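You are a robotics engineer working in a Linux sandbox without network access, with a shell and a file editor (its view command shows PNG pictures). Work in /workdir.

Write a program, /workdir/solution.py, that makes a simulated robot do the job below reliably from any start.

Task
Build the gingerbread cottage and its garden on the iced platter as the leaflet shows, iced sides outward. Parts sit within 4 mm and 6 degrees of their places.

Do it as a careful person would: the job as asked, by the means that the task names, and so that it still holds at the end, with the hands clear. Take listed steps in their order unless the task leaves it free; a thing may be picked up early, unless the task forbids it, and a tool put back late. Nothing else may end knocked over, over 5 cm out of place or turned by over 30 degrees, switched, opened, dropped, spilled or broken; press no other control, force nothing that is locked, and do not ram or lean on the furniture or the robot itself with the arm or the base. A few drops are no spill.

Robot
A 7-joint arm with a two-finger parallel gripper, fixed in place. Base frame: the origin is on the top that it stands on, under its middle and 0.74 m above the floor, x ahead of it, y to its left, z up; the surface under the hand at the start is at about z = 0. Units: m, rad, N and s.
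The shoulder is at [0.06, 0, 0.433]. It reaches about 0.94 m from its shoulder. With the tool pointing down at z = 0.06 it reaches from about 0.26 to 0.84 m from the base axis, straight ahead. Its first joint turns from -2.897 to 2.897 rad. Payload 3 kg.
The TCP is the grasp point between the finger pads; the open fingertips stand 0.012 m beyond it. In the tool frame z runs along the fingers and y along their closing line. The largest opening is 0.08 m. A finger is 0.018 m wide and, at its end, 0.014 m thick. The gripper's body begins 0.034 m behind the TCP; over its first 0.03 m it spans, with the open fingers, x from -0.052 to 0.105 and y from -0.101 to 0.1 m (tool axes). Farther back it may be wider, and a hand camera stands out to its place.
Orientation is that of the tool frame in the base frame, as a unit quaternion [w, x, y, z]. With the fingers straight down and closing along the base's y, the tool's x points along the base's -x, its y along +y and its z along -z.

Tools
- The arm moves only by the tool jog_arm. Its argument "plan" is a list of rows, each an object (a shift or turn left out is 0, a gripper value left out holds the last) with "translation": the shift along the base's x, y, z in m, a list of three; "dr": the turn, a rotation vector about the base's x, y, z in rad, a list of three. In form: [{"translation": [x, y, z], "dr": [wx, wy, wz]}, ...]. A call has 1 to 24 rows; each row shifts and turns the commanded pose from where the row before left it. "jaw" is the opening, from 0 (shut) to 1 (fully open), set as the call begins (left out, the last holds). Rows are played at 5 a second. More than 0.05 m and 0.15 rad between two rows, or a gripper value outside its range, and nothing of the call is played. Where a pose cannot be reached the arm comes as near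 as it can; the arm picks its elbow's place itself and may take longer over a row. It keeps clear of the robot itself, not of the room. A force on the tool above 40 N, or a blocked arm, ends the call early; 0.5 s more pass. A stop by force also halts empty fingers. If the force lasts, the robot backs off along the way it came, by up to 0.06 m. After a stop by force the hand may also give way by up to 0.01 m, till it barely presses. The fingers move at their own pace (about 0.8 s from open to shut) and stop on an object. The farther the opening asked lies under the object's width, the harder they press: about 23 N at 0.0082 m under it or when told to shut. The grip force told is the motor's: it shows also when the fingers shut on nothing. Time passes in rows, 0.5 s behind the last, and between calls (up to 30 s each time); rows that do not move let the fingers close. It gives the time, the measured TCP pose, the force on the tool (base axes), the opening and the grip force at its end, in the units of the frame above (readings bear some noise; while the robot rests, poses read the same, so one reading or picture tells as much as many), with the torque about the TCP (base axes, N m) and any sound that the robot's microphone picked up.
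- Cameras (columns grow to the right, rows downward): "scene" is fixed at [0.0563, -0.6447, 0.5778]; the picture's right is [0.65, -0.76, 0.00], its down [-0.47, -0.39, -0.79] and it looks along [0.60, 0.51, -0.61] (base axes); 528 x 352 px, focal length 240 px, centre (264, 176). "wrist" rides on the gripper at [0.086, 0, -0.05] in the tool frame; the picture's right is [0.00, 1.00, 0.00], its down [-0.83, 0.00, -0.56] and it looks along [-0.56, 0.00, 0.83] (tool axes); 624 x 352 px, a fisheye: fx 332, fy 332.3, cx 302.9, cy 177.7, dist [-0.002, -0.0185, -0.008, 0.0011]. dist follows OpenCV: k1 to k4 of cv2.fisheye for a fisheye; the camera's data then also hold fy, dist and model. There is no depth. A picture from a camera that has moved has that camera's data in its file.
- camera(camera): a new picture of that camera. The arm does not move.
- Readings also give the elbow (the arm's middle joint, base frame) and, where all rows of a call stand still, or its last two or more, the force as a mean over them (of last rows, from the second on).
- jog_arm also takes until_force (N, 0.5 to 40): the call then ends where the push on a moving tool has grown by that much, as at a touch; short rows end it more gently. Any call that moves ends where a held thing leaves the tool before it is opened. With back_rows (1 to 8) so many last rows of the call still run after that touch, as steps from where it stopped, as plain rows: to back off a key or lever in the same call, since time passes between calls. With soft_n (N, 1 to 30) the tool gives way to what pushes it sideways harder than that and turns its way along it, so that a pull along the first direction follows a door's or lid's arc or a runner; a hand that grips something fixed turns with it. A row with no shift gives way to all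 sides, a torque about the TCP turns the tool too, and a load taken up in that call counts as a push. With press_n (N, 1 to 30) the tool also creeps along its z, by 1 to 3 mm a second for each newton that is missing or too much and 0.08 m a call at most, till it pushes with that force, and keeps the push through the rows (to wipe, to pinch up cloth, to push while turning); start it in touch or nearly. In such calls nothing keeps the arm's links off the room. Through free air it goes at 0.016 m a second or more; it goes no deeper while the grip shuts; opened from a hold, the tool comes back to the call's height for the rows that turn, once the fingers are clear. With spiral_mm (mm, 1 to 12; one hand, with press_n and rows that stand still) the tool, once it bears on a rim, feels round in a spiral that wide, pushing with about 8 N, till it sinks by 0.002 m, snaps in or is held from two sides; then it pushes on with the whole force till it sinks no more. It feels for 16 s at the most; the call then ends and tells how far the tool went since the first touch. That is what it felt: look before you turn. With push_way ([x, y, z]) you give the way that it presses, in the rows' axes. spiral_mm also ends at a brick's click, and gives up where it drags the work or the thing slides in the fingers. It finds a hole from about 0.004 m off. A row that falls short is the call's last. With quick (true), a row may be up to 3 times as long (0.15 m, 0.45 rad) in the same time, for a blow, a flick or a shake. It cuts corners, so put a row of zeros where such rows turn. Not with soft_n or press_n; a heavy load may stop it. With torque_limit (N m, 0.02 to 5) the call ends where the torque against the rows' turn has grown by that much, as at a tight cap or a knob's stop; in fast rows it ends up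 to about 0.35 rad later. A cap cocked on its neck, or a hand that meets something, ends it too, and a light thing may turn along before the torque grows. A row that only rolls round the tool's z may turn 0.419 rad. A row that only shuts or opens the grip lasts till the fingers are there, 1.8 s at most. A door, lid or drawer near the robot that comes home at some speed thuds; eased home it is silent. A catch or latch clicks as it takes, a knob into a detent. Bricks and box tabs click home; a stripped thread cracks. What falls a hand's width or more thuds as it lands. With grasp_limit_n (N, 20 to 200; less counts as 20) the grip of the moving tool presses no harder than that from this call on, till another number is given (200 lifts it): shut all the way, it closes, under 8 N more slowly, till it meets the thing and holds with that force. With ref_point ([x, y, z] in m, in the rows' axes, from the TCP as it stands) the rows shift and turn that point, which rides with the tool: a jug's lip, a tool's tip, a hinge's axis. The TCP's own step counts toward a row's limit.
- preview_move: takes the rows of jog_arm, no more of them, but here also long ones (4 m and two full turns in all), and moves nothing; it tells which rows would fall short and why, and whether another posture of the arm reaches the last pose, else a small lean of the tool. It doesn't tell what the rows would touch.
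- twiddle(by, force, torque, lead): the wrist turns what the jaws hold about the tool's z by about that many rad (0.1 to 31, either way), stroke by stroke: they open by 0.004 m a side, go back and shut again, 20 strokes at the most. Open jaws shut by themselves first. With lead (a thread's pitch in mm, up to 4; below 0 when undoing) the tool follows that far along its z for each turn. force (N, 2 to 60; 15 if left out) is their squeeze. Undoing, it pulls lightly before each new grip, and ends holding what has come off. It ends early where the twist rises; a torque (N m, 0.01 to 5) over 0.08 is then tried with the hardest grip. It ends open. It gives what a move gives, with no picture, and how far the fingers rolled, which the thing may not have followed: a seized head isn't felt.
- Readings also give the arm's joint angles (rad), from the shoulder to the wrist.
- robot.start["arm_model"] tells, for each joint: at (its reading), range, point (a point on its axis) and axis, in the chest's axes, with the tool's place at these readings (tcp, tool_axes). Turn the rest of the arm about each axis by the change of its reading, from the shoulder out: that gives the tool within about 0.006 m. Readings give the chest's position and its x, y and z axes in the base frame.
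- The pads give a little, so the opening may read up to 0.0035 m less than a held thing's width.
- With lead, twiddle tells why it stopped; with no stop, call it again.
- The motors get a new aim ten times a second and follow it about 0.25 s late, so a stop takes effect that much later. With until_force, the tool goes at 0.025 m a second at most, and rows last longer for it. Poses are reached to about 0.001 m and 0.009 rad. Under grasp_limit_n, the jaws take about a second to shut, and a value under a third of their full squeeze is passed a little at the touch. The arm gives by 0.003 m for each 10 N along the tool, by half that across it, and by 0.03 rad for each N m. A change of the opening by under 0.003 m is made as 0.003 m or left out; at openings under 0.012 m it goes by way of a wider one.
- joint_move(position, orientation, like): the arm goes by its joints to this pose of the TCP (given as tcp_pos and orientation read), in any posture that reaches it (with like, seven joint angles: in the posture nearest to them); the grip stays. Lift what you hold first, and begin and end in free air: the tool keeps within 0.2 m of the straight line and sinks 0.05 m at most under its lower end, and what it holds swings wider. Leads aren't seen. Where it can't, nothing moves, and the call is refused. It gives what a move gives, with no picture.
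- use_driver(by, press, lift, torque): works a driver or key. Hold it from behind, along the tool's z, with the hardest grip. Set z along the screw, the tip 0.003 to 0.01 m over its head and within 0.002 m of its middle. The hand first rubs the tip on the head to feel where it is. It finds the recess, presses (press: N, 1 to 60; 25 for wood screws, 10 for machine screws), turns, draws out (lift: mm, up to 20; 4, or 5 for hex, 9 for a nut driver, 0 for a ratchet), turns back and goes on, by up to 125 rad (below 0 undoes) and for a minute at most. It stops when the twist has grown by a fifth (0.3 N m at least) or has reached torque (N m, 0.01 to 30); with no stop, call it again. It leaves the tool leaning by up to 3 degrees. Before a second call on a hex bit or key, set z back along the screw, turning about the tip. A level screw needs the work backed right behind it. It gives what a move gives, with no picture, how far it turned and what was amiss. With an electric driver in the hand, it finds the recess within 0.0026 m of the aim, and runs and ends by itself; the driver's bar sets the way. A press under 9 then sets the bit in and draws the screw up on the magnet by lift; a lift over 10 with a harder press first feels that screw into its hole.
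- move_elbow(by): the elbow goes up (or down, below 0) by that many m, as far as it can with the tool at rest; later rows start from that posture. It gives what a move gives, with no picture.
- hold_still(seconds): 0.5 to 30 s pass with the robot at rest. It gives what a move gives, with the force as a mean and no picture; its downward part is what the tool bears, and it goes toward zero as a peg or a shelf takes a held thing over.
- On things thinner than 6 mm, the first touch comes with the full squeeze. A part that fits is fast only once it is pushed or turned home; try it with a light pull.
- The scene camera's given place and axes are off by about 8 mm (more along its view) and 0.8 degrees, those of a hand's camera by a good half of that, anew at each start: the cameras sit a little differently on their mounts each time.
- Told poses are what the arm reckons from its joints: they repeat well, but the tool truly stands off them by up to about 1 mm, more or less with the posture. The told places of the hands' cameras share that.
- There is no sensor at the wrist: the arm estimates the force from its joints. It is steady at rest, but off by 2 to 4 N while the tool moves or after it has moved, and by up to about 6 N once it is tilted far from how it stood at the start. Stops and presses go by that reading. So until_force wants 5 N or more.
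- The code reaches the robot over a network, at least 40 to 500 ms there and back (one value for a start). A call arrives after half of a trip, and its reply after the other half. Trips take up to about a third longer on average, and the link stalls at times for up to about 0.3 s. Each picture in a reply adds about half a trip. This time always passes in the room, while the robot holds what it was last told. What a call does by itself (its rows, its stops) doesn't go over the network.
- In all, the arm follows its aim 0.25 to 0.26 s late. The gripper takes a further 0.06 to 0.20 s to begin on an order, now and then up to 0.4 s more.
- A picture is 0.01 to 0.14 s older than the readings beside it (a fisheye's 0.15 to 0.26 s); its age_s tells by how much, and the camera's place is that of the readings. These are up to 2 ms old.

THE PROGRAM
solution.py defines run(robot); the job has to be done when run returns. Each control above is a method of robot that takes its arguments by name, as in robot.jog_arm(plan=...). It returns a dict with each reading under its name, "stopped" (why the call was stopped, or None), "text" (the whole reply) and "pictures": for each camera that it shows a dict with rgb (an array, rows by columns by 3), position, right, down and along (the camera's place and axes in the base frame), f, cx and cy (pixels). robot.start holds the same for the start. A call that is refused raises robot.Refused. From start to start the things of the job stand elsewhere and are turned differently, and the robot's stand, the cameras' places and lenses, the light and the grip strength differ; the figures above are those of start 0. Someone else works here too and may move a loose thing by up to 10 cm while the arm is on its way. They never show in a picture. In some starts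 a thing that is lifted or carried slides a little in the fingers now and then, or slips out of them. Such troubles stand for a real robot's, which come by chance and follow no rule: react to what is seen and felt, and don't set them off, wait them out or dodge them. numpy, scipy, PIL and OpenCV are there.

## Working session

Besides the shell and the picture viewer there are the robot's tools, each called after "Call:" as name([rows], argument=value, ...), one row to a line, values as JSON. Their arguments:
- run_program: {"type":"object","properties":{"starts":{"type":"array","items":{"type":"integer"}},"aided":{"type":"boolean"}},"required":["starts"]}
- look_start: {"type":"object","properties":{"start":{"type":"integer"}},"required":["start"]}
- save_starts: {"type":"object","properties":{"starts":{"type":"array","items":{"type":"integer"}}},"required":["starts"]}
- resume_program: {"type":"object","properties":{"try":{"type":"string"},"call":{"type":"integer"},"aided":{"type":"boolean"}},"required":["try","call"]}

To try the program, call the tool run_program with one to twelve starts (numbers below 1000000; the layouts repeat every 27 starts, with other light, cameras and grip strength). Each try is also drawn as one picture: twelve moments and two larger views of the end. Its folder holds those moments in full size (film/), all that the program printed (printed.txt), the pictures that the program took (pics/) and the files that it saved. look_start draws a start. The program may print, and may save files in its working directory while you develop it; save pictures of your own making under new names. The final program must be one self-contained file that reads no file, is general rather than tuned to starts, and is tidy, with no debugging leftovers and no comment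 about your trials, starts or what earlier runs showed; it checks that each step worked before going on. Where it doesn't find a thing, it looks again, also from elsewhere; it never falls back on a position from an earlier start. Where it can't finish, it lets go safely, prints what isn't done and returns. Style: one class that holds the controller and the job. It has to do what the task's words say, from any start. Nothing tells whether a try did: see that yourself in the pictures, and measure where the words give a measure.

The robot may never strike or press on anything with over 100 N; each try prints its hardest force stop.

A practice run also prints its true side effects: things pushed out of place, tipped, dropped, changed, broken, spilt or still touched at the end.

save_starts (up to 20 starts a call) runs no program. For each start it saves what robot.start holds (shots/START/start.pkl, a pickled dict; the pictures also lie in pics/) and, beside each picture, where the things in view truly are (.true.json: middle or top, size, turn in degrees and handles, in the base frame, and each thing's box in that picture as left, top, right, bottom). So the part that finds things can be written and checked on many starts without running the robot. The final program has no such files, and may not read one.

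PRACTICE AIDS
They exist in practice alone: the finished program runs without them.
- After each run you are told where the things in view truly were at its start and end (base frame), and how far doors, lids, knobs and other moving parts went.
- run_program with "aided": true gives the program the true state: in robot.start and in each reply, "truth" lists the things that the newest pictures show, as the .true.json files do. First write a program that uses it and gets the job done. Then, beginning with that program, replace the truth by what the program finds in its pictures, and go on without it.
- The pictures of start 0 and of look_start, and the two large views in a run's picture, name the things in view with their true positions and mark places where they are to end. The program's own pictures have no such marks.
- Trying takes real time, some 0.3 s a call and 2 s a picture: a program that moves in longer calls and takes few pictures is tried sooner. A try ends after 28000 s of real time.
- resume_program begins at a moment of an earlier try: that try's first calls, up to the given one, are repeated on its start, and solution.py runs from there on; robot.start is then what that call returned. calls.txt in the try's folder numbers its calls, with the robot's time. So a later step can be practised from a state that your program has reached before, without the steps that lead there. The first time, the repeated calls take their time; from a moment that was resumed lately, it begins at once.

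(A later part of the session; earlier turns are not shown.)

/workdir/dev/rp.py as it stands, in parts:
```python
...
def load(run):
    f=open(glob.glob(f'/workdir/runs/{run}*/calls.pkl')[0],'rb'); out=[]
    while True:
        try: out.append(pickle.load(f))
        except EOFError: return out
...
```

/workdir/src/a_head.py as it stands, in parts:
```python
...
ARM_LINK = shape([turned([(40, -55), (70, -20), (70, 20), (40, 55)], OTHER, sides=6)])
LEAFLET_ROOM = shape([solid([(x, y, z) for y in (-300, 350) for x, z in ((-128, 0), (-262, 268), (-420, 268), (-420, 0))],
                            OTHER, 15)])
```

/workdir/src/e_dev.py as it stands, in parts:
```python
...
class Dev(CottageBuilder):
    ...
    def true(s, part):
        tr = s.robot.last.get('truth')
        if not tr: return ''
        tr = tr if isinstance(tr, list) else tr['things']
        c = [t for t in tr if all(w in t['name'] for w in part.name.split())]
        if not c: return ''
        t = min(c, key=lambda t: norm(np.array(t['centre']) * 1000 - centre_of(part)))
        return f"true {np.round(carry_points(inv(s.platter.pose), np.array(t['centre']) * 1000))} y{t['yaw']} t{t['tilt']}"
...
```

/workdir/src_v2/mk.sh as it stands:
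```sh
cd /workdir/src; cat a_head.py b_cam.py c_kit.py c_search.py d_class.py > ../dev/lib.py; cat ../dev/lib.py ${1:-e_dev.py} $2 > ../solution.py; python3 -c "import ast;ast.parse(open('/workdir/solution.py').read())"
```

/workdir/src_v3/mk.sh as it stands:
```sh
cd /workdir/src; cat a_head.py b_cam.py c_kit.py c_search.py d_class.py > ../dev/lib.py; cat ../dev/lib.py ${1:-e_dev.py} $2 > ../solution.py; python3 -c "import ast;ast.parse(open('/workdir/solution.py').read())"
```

```bash
cd /workdir; cat src/e_dev.py src/e_run.py src/x0.py src/x6.py; cat dev/t41.py; cat dev/rp.py
```

```text
import pickle, time, traceback
class Proxy:
    def __init__(s, r):
        s.r = r; s.start = r.start; s.Refused = r.Refused; s.n = 0; s.t = 0; s.truth = {}; s.last = r.start
        if 'wrist' not in s.start['pictures']: s.start = dict(s.start, pictures=r.camera(camera='wrist')['pictures'])
        s.f = open('log.txt', 'w'); s.calls = open('calls.pkl', 'wb'); s.b = None; pickle.dump(('start', {}, s.start), s.calls)
    def log(s, *a):
        print(f'[{s.n} {s.t:.0f}]', *a, file=s.f, flush=True)
    def __getattr__(s, name):
        def call(**k):
            s.n += 1
            try: r = getattr(s.r, name)(**k)
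            except s.r.Refused as e:
                s.log('REFUSED', name, str(e)[:200]); pickle.dump((name, k, str(e)), s.calls); raise
            pickle.dump((name, k, r), s.calls); s.calls.flush(); s.t = r.get('t', s.t); s.last = r
            if r['stopped'] or 'heard' in r['text']: s.log('STOP', name, (r['stopped'] or '')[:130], r.get('wrist_force'), [l for l in r['text'].split('\n') if 'heard' in l])
            return r
        return call
def six(M): return np.round(np.r_[M[:3, 3], np.degrees(Rotation.from_matrix(M[:3, :3]).as_rotvec())], 1)
class Dev(CottageBuilder):
    def rel(s, M): return six(inv(s.platter.pose) @ M)
    def true(s, part):
        tr = s.robot.last.get('truth')
        if not tr: return ''
        tr = tr if isinstance(tr, list) else tr['things']
        c = [t for t in tr if all(w in t['name'] for w in part.name.split())]
        if not c: return ''
        t = min(c, key=lambda t: norm(np.array(t['centre']) * 1000 - centre_of(part)))
        return f"true {np.round(carry_points(inv(s.platter.pose), np.array(t['centre']) * 1000))} y{t['yaw']} t{t['tilt']}"
    def calibrate(s):
        r = super().calibrate(); s.robot.log('cal', len(r), six(s.mount), six(s.platter.pose), s.board_colour.round(), s.offset.round(1)); return r
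    def recognise(s, views, upright):
        t = time.time(); r = super().recognise(views, upright)
        for p in r: s.robot.log(' found', p.name, s.rel(p.pose), p.matched, round(p.share, 2), s.true(p))
        s.robot.log('recognise', len(views), upright, round(time.time() - t, 1)); return r
    def plan(s, part, goals):
        t = time.time()
        try: h, g = super().plan(part, goals)
        except Stuck as e: s.robot.log('NOPLAN', part.name, len(s.holds(part, part.pose)), round(time.time() - t, 1)); raise
        s.robot.log('plan', part.name, 'grip', np.round(h.pose[:3, 3]), np.round(h.pose[:3, 2], 2), h.pose[:3, 1], 'goal', s.rel(g.pose), round(time.time() - t, 1)); return h, g
    def locate(s, part, views):
        P = part.pose
        try: super().locate(part, views)
        finally: s.robot.log(' meas', part.name, s.rel(part.pose), 'd', six(inv(P) @ part.pose), part.matched, round(part.share, 2), 'arm', np.round((s.tool - s.told)[:3, 3], 1), s.true(part))
    def swing_to(s, goal, joints):
        if s.held: s.robot.log(' SWING with part')
        return super().swing_to(goal, joints)
    def pick(s, part, hold):
        super().pick(part, hold)
        if s.robot.last['gripper_force'] > 23 or not hold.by_faces: s.robot.log(' GRIPF', s.robot.last['gripper_force'], s.opening, s.true(part))
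    def put_back(s, part):
        s.robot.log('PUTBACK', part.name); super().put_back(part)
    def find_again(s, part):
        s.robot.log('LOST', part.name); super().find_again(part)
    def let_go(s, p, hold):
        if s.held: s.robot.log(' release', s.rel(p.pose), s.robot.last.get('wrist_force'), 'arm', np.round((s.tool - s.told)[:3, 3], 1), s.platter.matched, s.true(p))
        super().let_go(p, hold)
    def stand_up(s, part, goal):
        s.robot.log('STANDUP', part.name); super().stand_up(part, goal)
    def review(s, views):
        was = [bool(p.place) for p in s.parts]; super().review(views)
        s.robot.log('REVIEW', ' '.join(f"{p.name[:4]}:{getattr(p, 'share', 0):.2f}/{getattr(p, 'expected', 0)}" + ('' if p.found else '!LOST') + ('!OFF' if w and not p.place else '') for p, w in zip(s.parts, was)))
        s.robot.hold_still(seconds=0.5)
    def advance(s, target):
        try: super().advance(target)
        except (Stuck, Dropped) as e: s.robot.log('TROUBLE', repr(e)); raise
def run(robot):
    np.set_printoptions(suppress=True, linewidth=200); t = time.time(); P = Proxy(robot); b = Dev(P)
    try: b.build()
    except BaseException: P.log(traceback.format_exc()); print('EXC')
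    P.log('end', round(time.time() - t))


def run(robot):
    CottageBuilder(robot).build()

RACK=[('door gable',-5,-285),('heart gable',-85,-285),('wall',0,250),('wall',80,250),('roof',80,-285),('roof',160,-285),('candy stick',165,0),('forked tree',-85,210),('arched tree',-85,315),('fence',160,210),('fence',160,315),('yellow lollipop',0,360),('pink lollipop',80,360)]
def nominal(b):
    W=b.platter.pose
    b.parts=[Record(name=m,shape=KINDS[m].shape,pose=W@frame(x,y,21 if 'stick' in m else 12),found=True,place=None,views=[]) for m,x,y in RACK]
    for p in b.parts: p.home=p.pose
    b.racks=[Record(shape=KINDS[p.name].rack,pose=p.pose.copy(),name=p.name) for p in b.parts if KINDS[p.name].rack]
def tr(P,name):
    t=P.last['truth']; t=t if isinstance(t,list) else t['things']; c=[x for x in t if all(w in x['name'] for w in name.split())]
    return c[0] if c else {'tilt':-1}

class Dropper(Dev):
    todrop=None
    def put(s, part, goal):
        s.armed = s.todrop is not None and part.name == s.todrop
        try: return super().put(part, goal)
        finally: s.armed=False
    def follow(s, poses, step=40, **o):
        if getattr(s,'armed',False) and s.held and len(poses)>4:
            s.armed=False; s.todrop=None; cut=int(s.r2.integers(0,len(poses)-2))
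            super().follow(poses[:cut+1], step); h,s.held=s.held,None
            s.robot.log('DROPPING',h.name,cut,len(poses),s.rel(s.tool@h.in_hand))
            super().follow(poses[cut+1:cut+4], step, jaw=(s.opening+6)/80); s.held=h
            super().follow([], jaw=0)
        return super().follow(poses, step, **o)
def run(robot):
    global TRIES
    np.set_printoptions(suppress=True, linewidth=200); P = Proxy(robot); b = Dropper(P); TRIES=9; ALL=list(LEAFLET); res=[]
    b.find_platter(); b.calibrate(); nominal(b); b.r2=np.random.default_rng(int(abs(b.mount[0,3])*1e5))
    for group in GROUPS:
        for k in group:
            target=ALL[k]; b.todrop=None if target.name=='roof' else target.name; n0=P.n; ok=False
            for _ in range(TRIES if 'lolli' not in target.name else 6):
                try: b.advance(target)
                except (Stuck,Dropped) as e:
                    if 'no grip' in str(e) or 'not found' in str(e): break
                except BaseException: P.log(traceback.format_exc()); break
                ok=any(p.place is target or ('lolli' in p.name and p.name==target.name and p.found and b.leans_in(p,target)) for p in b.parts)
                if ok: break
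            res.append(f'{k}:{"ok" if ok else "FAIL"}({P.n-n0})'); P.log('RESULT',res[-1])
            if not ok:
                with suppress(Stuck,Dropped):
                    if b.held: b.put_back(b.held)
                b.held=None; b.parts=[p for p in b.parts if p.found]
                for p in b.parts:
                    if p.name==target.name and not p.place and gap(p.pose,p.home)[0]>10: p.name0=p.name; b.racks.append(Record(shape=p.shape,pose=p.pose)); b.parts.remove(p); break
                break
    print(' '.join(res))
GROUPS=[range(7),(7,8),(9,),(10,),(11,),(12,)]
exec(open('rp.py').read())
for run in ('029_start4','029_start1','029_start22','029_start11','029_start0'):
    C=load(run); del C[40:]; b=rebuild(C); print(run)
    for n in range(13):
        nominal(b,n); tg=LEAFLET[n]
        p=min((p for p in b.parts if p.name==tg.name and not p.place),key=lambda p:norm(centre_of(p)[:2])); t=time.time()
        try: h,g=b.plan(p,b.goals(p,tg)); print(' ',p.name[:4],'F' if h.by_faces else 'RIM',*np.round(h.pose[1:3,3]).astype(int),int(round(np.degrees(np.arcsin(h.pose[1,2])))),'ok' if norm((inv(b.platter.pose)@g.pose-tg.pose)[:3,3])<1 else 'VIA',end=';')
        except Stuck: print(p.name,'NOPLAN',end=';')
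    print()
import sys,pickle,time,glob
exec(open('/workdir/dev/lib.py').read())
def six(M): return np.round(np.r_[M[:3, 3], np.degrees(Rotation.from_matrix(M[:3, :3]).as_rotvec())], 1)
from mont import mont,bright
np.set_printoptions(precision=2,suppress=True,linewidth=200)
def load(run):
    f=open(glob.glob(f'/workdir/runs/{run}*/calls.pkl')[0],'rb'); out=[]
    while True:
        try: out.append(pickle.load(f))
        except EOFError: return out
def things(tr): return tr if isinstance(tr,list) else tr['things']
def rebuild(C,upto=None):
    """builder with calibration from the first calls; returns builder and {call index: view}"""
    class R:
        start=C[0][2]; Refused=Exception
    if 'wrist' not in R.start['pictures']:
        i=[c[0] for c in C].index('camera'); R.start=dict(C[i-1][2],pictures=C[i][2]['pictures'],arm_model=R.start['arm_model'])
    b=CottageBuilder(R); cams=[i for i,c in enumerate(C) if c[0]=='camera']; st={'k':0}
    def prev(i):
        while C[i][0]=='camera' or isinstance(C[i][2],str): i-=1
        return C[i][2]
    def cam(camera):
        return C[st['i']][2]
    R.camera=staticmethod(cam); look0=b.look
    def at(i):
        st['i']=i; b.note(prev(i)); return look0()
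    def look():
        st['k']+=1; return at(cams[st['k']-1])
    b.look=look; b.travel=lambda *a,**k:None; b.follow=lambda *a,**k:True; b.set_jaws=lambda *a:None
    b.find_platter(); b.cal=b.calibrate(); b.at=at; b.cams=cams; b.st=st
    return b
def overlay(v,bodies,scen=[],k=3,crop=None,reach=3,pad=12):
    im=cv2.resize(bright(v.rgb),None,fx=k,fy=k,interpolation=cv2.INTER_CUBIC); allp=[]
    for b in bodies:
        s=match_outline(v,b,scen+bodies+[hand_in(v)],reach); allp.append(s.all)
        for p in s.all: cv2.circle(im,tuple(np.round((p+.5)*k-.5).astype(int)),1,(0,0,255),-1)
        for p,o in zip(project(v,s.points),s.offset): cv2.circle(im,tuple(np.round((p+.5)*k-.5).astype(int)),1,(0,255,255) if abs(o)<0.7 else (255,0,255) if o>0 else (255,255,0),-1)
    if crop is None:
        a=np.concatenate(allp); crop=np.r_[np.maximum(a.min(0)-pad,0),a.max(0)+pad].astype(int) if len(a) else (0,0,50,50)
    return im[crop[1]*k:crop[3]*k,crop[0]*k:crop[2]*k][::-1,::-1]
def pack(ims,width=1900,fn='/workdir/v.png'):
    rows=[[]]
    for i in ims:
        if sum(j.shape[1]+4 for j in rows[-1])+i.shape[1]>width and rows[-1]: rows.append([])
        rows[-1].append(i)
    out=[]
    for r in rows:
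        h=max(i.shape[0] for i in r); o=np.hstack([np.pad(i,((0,h-i.shape[0]+4),(0,4),(0,0))) for i in r])[:,:width]; out.append(np.pad(o,((0,0),(0,width-o.shape[1]),(0,0))))
    cv2.imwrite(fn,np.vstack(out)[:,:,::-1])
def pics(C,idx,cols=3,k=1): mont([bright(C[i][2]['pictures']['wrist']['rgb'][::-1,::-1]) for i in idx],cols,k=k,labels=idx)
def tool_of(r):
    M=frame(*np.array(r['tcp_pos'])*1000); M[:3,:3]=Rotation.from_quat(np.roll(r['orientation'],-1)).as_matrix(); return M
def track(C,name,a,b):
    last=None
    for i in range(a,min(b,len(C))):
        n,k,r=C[i]
        if isinstance(r,str) or 'tcp_pos' not in r: continue
        T=tool_of(r); c=[t for t in things(r['truth']) if name in t['name']]
        if not c: continue
        t=min(c,key=lambda t:norm(np.array(t['centre'])*1000-T[:3,3])); p=np.array(t['centre'])*1000
        print(i,r['t'],np.round(T[:3,3],1),'op',round(r['opening']*1000,1),'in tool',np.round(carry_points(inv(T),p),1),t['yaw'],t['tilt'],'F',r['wrist_force'],'S' if r['stopped'] else '')
LAYS={0:(520,235,0),1:(420,335,0),2:(520,185,0),4:(498.5,-95.5,-45),9:(470,285,0),22:(470,235,0)}
for a,bs in{0:(10,14,17,18,24,25),1:(7,),2:(3,8,11,13,15,16,19,20,21,26),4:(5,6,12),22:(23,)}.items():
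    for b in bs: LAYS[b]=LAYS[a]
def WOF(run): x,y,a=LAYS[int(run.split('start')[1])%27]; return frame(x,y,0,a)
RACK=[('door gable',-5,-285),('heart gable',-85,-285),('wall',0,250),('wall',80,250),('roof',80,-285),('roof',160,-285),('candy stick',165,0),('forked tree',-85,210),('arched tree',-85,315),('fence',160,210),('fence',160,315),('yellow lollipop',0,360),('pink lollipop',80,360)]
def nominal(b,n):
    W=b.platter.pose
    b.parts=[Record(name=m,shape=KINDS[m].shape,pose=W@frame(x,y,21 if 'stick' in m else 12),found=True,place=None,views=[]) for m,x,y in RACK]
    b.racks=[Record(shape=KINDS[p.name].rack,pose=p.pose.copy(),name=p.name) for p in b.parts if KINDS[p.name].rack]
    for p,tg in zip(b.parts[:n],LEAFLET): p.pose=W@tg.pose; p.place=tg
    for p,(m,x,y) in zip(b.parts,RACK): p.home=W@frame(x,y,21 if 'stick' in m else 12)
```

```bash
cd /workdir; ls shots | head -40; python3 - <<'E'
import json,glob,numpy as np
for s in sorted(glob.glob('shots/*'),key=lambda x:int(x.split('/')[1])):
    fs=glob.glob(s+'/**/*.true.json',recursive=True)
    T={}
    for f in fs:
        d=json.load(open(f)); d=d if isinstance(d,list) else d['things']
        for t in d: T[t['name']]=t
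    L=[t for n,t in T.items() if 'leaflet' in n or 'sheet' in n]; P=[t for n,t in T.items() if 'platter' in n]
    if not L or not P: print(s,'-',list(T)[:3]); continue
    p=P[0]; a=np.radians(p['yaw']-90); R=np.array([[np.cos(a),np.sin(a)],[-np.sin(a),np.cos(a)]])
    for l in L: print(s,l['name'],np.round(R@(np.array(l['centre'][:2])-p['centre'][:2])*1000),l['centre'][2],l['size'],round(l['yaw']-p['yaw']),l.get('tilt'))
E
```

```text
0
1
10
11
12
13
14
15
16
17
18
19
2
20
21
22
23
24
25
26
27
28
29
3
30
31
32
33
34
35
36
37
38
39
4
5
6
7
8
9
shots/0 gingerbread cottage leaflet [-269.  -17.] 0.133 [0.42, 0.193, 0.265] -5 0
shots/1 gingerbread cottage leaflet [-264.  112.] 0.133 [0.42, 0.193, 0.265] -1 0
shots/2 gingerbread cottage leaflet [-268.  -35.] 0.133 [0.42, 0.193, 0.265] 3 0
shots/3 gingerbread cottage leaflet [-243.   66.] 0.133 [0.42, 0.193, 0.265] 0 0
shots/4 gingerbread cottage leaflet [-263.   30.] 0.133 [0.42, 0.193, 0.265] 0 0
shots/5 gingerbread cottage leaflet [-248.   37.] 0.133 [0.42, 0.193, 0.265] 2 0
shots/6 gingerbread cottage leaflet [-269.   49.] 0.133 [0.42, 0.193, 0.265] -1 0
shots/7 gingerbread cottage leaflet [-275.   66.] 0.133 [0.42, 0.193, 0.265] -3 0
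shots/8 gingerbread cottage leaflet [-268.   10.] 0.133 [0.42, 0.193, 0.265] -4 0
shots/9 - ['gingerbread door gable', 'gingerbread heart gable', 'gingerbread wall']
shots/10 - ['gingerbread door gable', 'gingerbread heart gable', 'gingerbread wall']
shots/11 gingerbread cottage leaflet [-276.   47.] 0.133 [0.42, 0.193, 0.265] 2 0
shots/12 gingerbread cottage leaflet [-272.   45.] 0.133 [0.42, 0.193, 0.265] 0 0
shots/13 - ['gingerbread door gable', 'gingerbread heart gable', 'gingerbread wall']
shots/14 - ['gingerbread door gable', 'gingerbread heart gable', 'gingerbread wall']
shots/15 gingerbread cottage leaflet [-249.  128.] 0.133 [0.42, 0.193, 0.265] -3 0
shots/16 - ['gingerbread door gable', 'gingerbread heart gable', 'gingerbread wall']
shots/17 gingerbread cottage leaflet [-249.   -2.] 0.133 [0.42, 0.193, 0.265] -3 0
shots/18 - ['gingerbread door gable', 'gingerbread heart gable', 'gingerbread wall']
shots/19 gingerbread cottage leaflet [-254.  -73.] 0.133 [0.42, 0.193, 0.265] -1 0
shots/20 gingerbread cottage leaflet [-280.   33.] 0.133 [0.42, 0.193, 0.265] 2 0
shots/21 - ['gingerbread door gable', 'gingerbread heart gable', 'gingerbread wall']
shots/22 gingerbread cottage leaflet [-248.   14.] 0.133 [0.42, 0.193, 0.265] 2 0
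shots/23 gingerbread cottage leaflet [-248.   20.] 0.133 [0.42, 0.193, 0.265] 3 0
shots/24 - ['gingerbread door gable', 'gingerbread heart gable', 'gingerbread wall']
shots/25 - ['gingerbread door gable', 'gingerbread heart gable', 'gingerbread wall']
shots/26 gingerbread cottage leaflet [-276.   42.] 0.133 [0.42, 0.193, 0.265] -1 0
shots/27 - ['gingerbread door gable', 'gingerbread heart gable', 'gingerbread wall']
shots/28 - ['gingerbread door gable', 'gingerbread heart gable', 'gingerbread wall']
shots/29 gingerbread cottage leaflet [-268.  -35.] 0.133 [0.42, 0.193, 0.265] 3 0
shots/30 gingerbread cottage leaflet [-243.   66.] 0.133 [0.42, 0.193, 0.265] 0 0
shots/31 gingerbread cottage leaflet [-263.   30.] 0.133 [0.42, 0.193, 0.265] 0 0
shots/32 gingerbread cottage leaflet [-248.   37.] 0.133 [0.42, 0.193, 0.265] 2 0
shots/33 - ['gingerbread door gable', 'gingerbread heart gable', 'gingerbread wall']
shots/34 gingerbread cottage leaflet [-275.   66.] 0.133 [0.42, 0.193, 0.265] -3 0
shots/35 gingerbread cottage leaflet [-267.   10.] 0.133 [0.42, 0.193, 0.265] -4 0
shots/36 gingerbread cottage leaflet [-245.  -62.] 0.133 [0.42, 0.193, 0.265] 1 0
shots/37 gingerbread cottage leaflet [-259.  -13.] 0.133 [0.42, 0.193, 0.265] -1 0
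shots/38 gingerbread cottage leaflet [-276.   47.] 0.133 [0.42, 0.193, 0.265] 2 0
shots/39 - ['gingerbread door gable', 'gingerbread heart gable', 'gingerbread wall']
```

```bash
cd /workdir; sed -i 's/((-128, 0), (-262, 268), (-420, 268), (-420, 0))/((-137, 0), (-271, 268), (-420, 268), (-420, 0))/' src/a_head.py; sh src/mk.sh; cd dev; OMP_NUM_THREADS=1 python3 t41.py
```

```text
029_start4
  door F 0 98 0 ok;  hear F 0 98 0 ok;  wall F 0 60 0 ok;  wall F 0 60 0 ok;  roof F 0 73 0 ok;  roof F -59 55 42 ok;  cand F 0 14 0 ok;  fork F -16 72 0 ok;  arch F -16 72 0 ok;  fenc F -22 33 28 ok;  fenc F -22 33 28 ok;  yell F 0 57 0 ok;  pink F 0 57 0 ok;
029_start1
  door F 0 98 0 ok;  hear F 0 98 0 ok;  wall F 0 60 0 ok;  wall F 0 60 0 ok;  roof F 0 73 0 ok;  roof F -59 55 42 ok;  cand F 0 14 0 ok;  fork F -16 72 0 ok;  arch F -16 72 0 ok;  fenc F -22 33 28 ok;  fenc F -22 33 28 ok;  yell F 0 57 0 ok;  pink F 0 57 15 ok;
029_start22
  door F 0 98 0 ok;  hear F 0 98 0 ok;  wall F 0 60 0 ok;  wall F 0 60 0 ok;  roof F 0 73 0 ok;  roof F -59 55 42 ok;  cand F 0 14 0 ok;  fork F -16 72 0 ok;  arch F -16 72 0 ok;  fenc F -22 33 28 ok;  fenc F -22 33 28 ok;  yell F 0 57 0 ok;  pink F 0 57 0 ok;
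029_start11
  door F 0 98 0 ok;  hear F 0 98 0 ok;  wall F 0 60 0 ok;  wall F 0 60 0 ok;  roof F 0 73 0 ok;  roof F -59 55 42 ok;  cand F 0 14 0 ok;  fork F -16 72 0 ok;  arch F -16 72 0 ok;  fenc F -22 33 28 ok;  fenc F -22 33 28 ok;  yell F 0 57 0 ok;  pink F 0 57 0 ok;
029_start0
  door F 0 98 0 ok;  hear F 0 98 0 ok;  wall F 0 60 0 ok;  wall F 0 60 0 ok;  roof F 0 73 0 ok;  roof F -59 55 42 ok;  cand F 0 14 0 ok;  fork F -16 72 0 ok;  arch F -16 72 0 ok;  fenc F -22 33 28 ok;  fenc F -22 33 28 ok;  yell F 0 57 0 ok;  pink F 0 57 15 ok;
```

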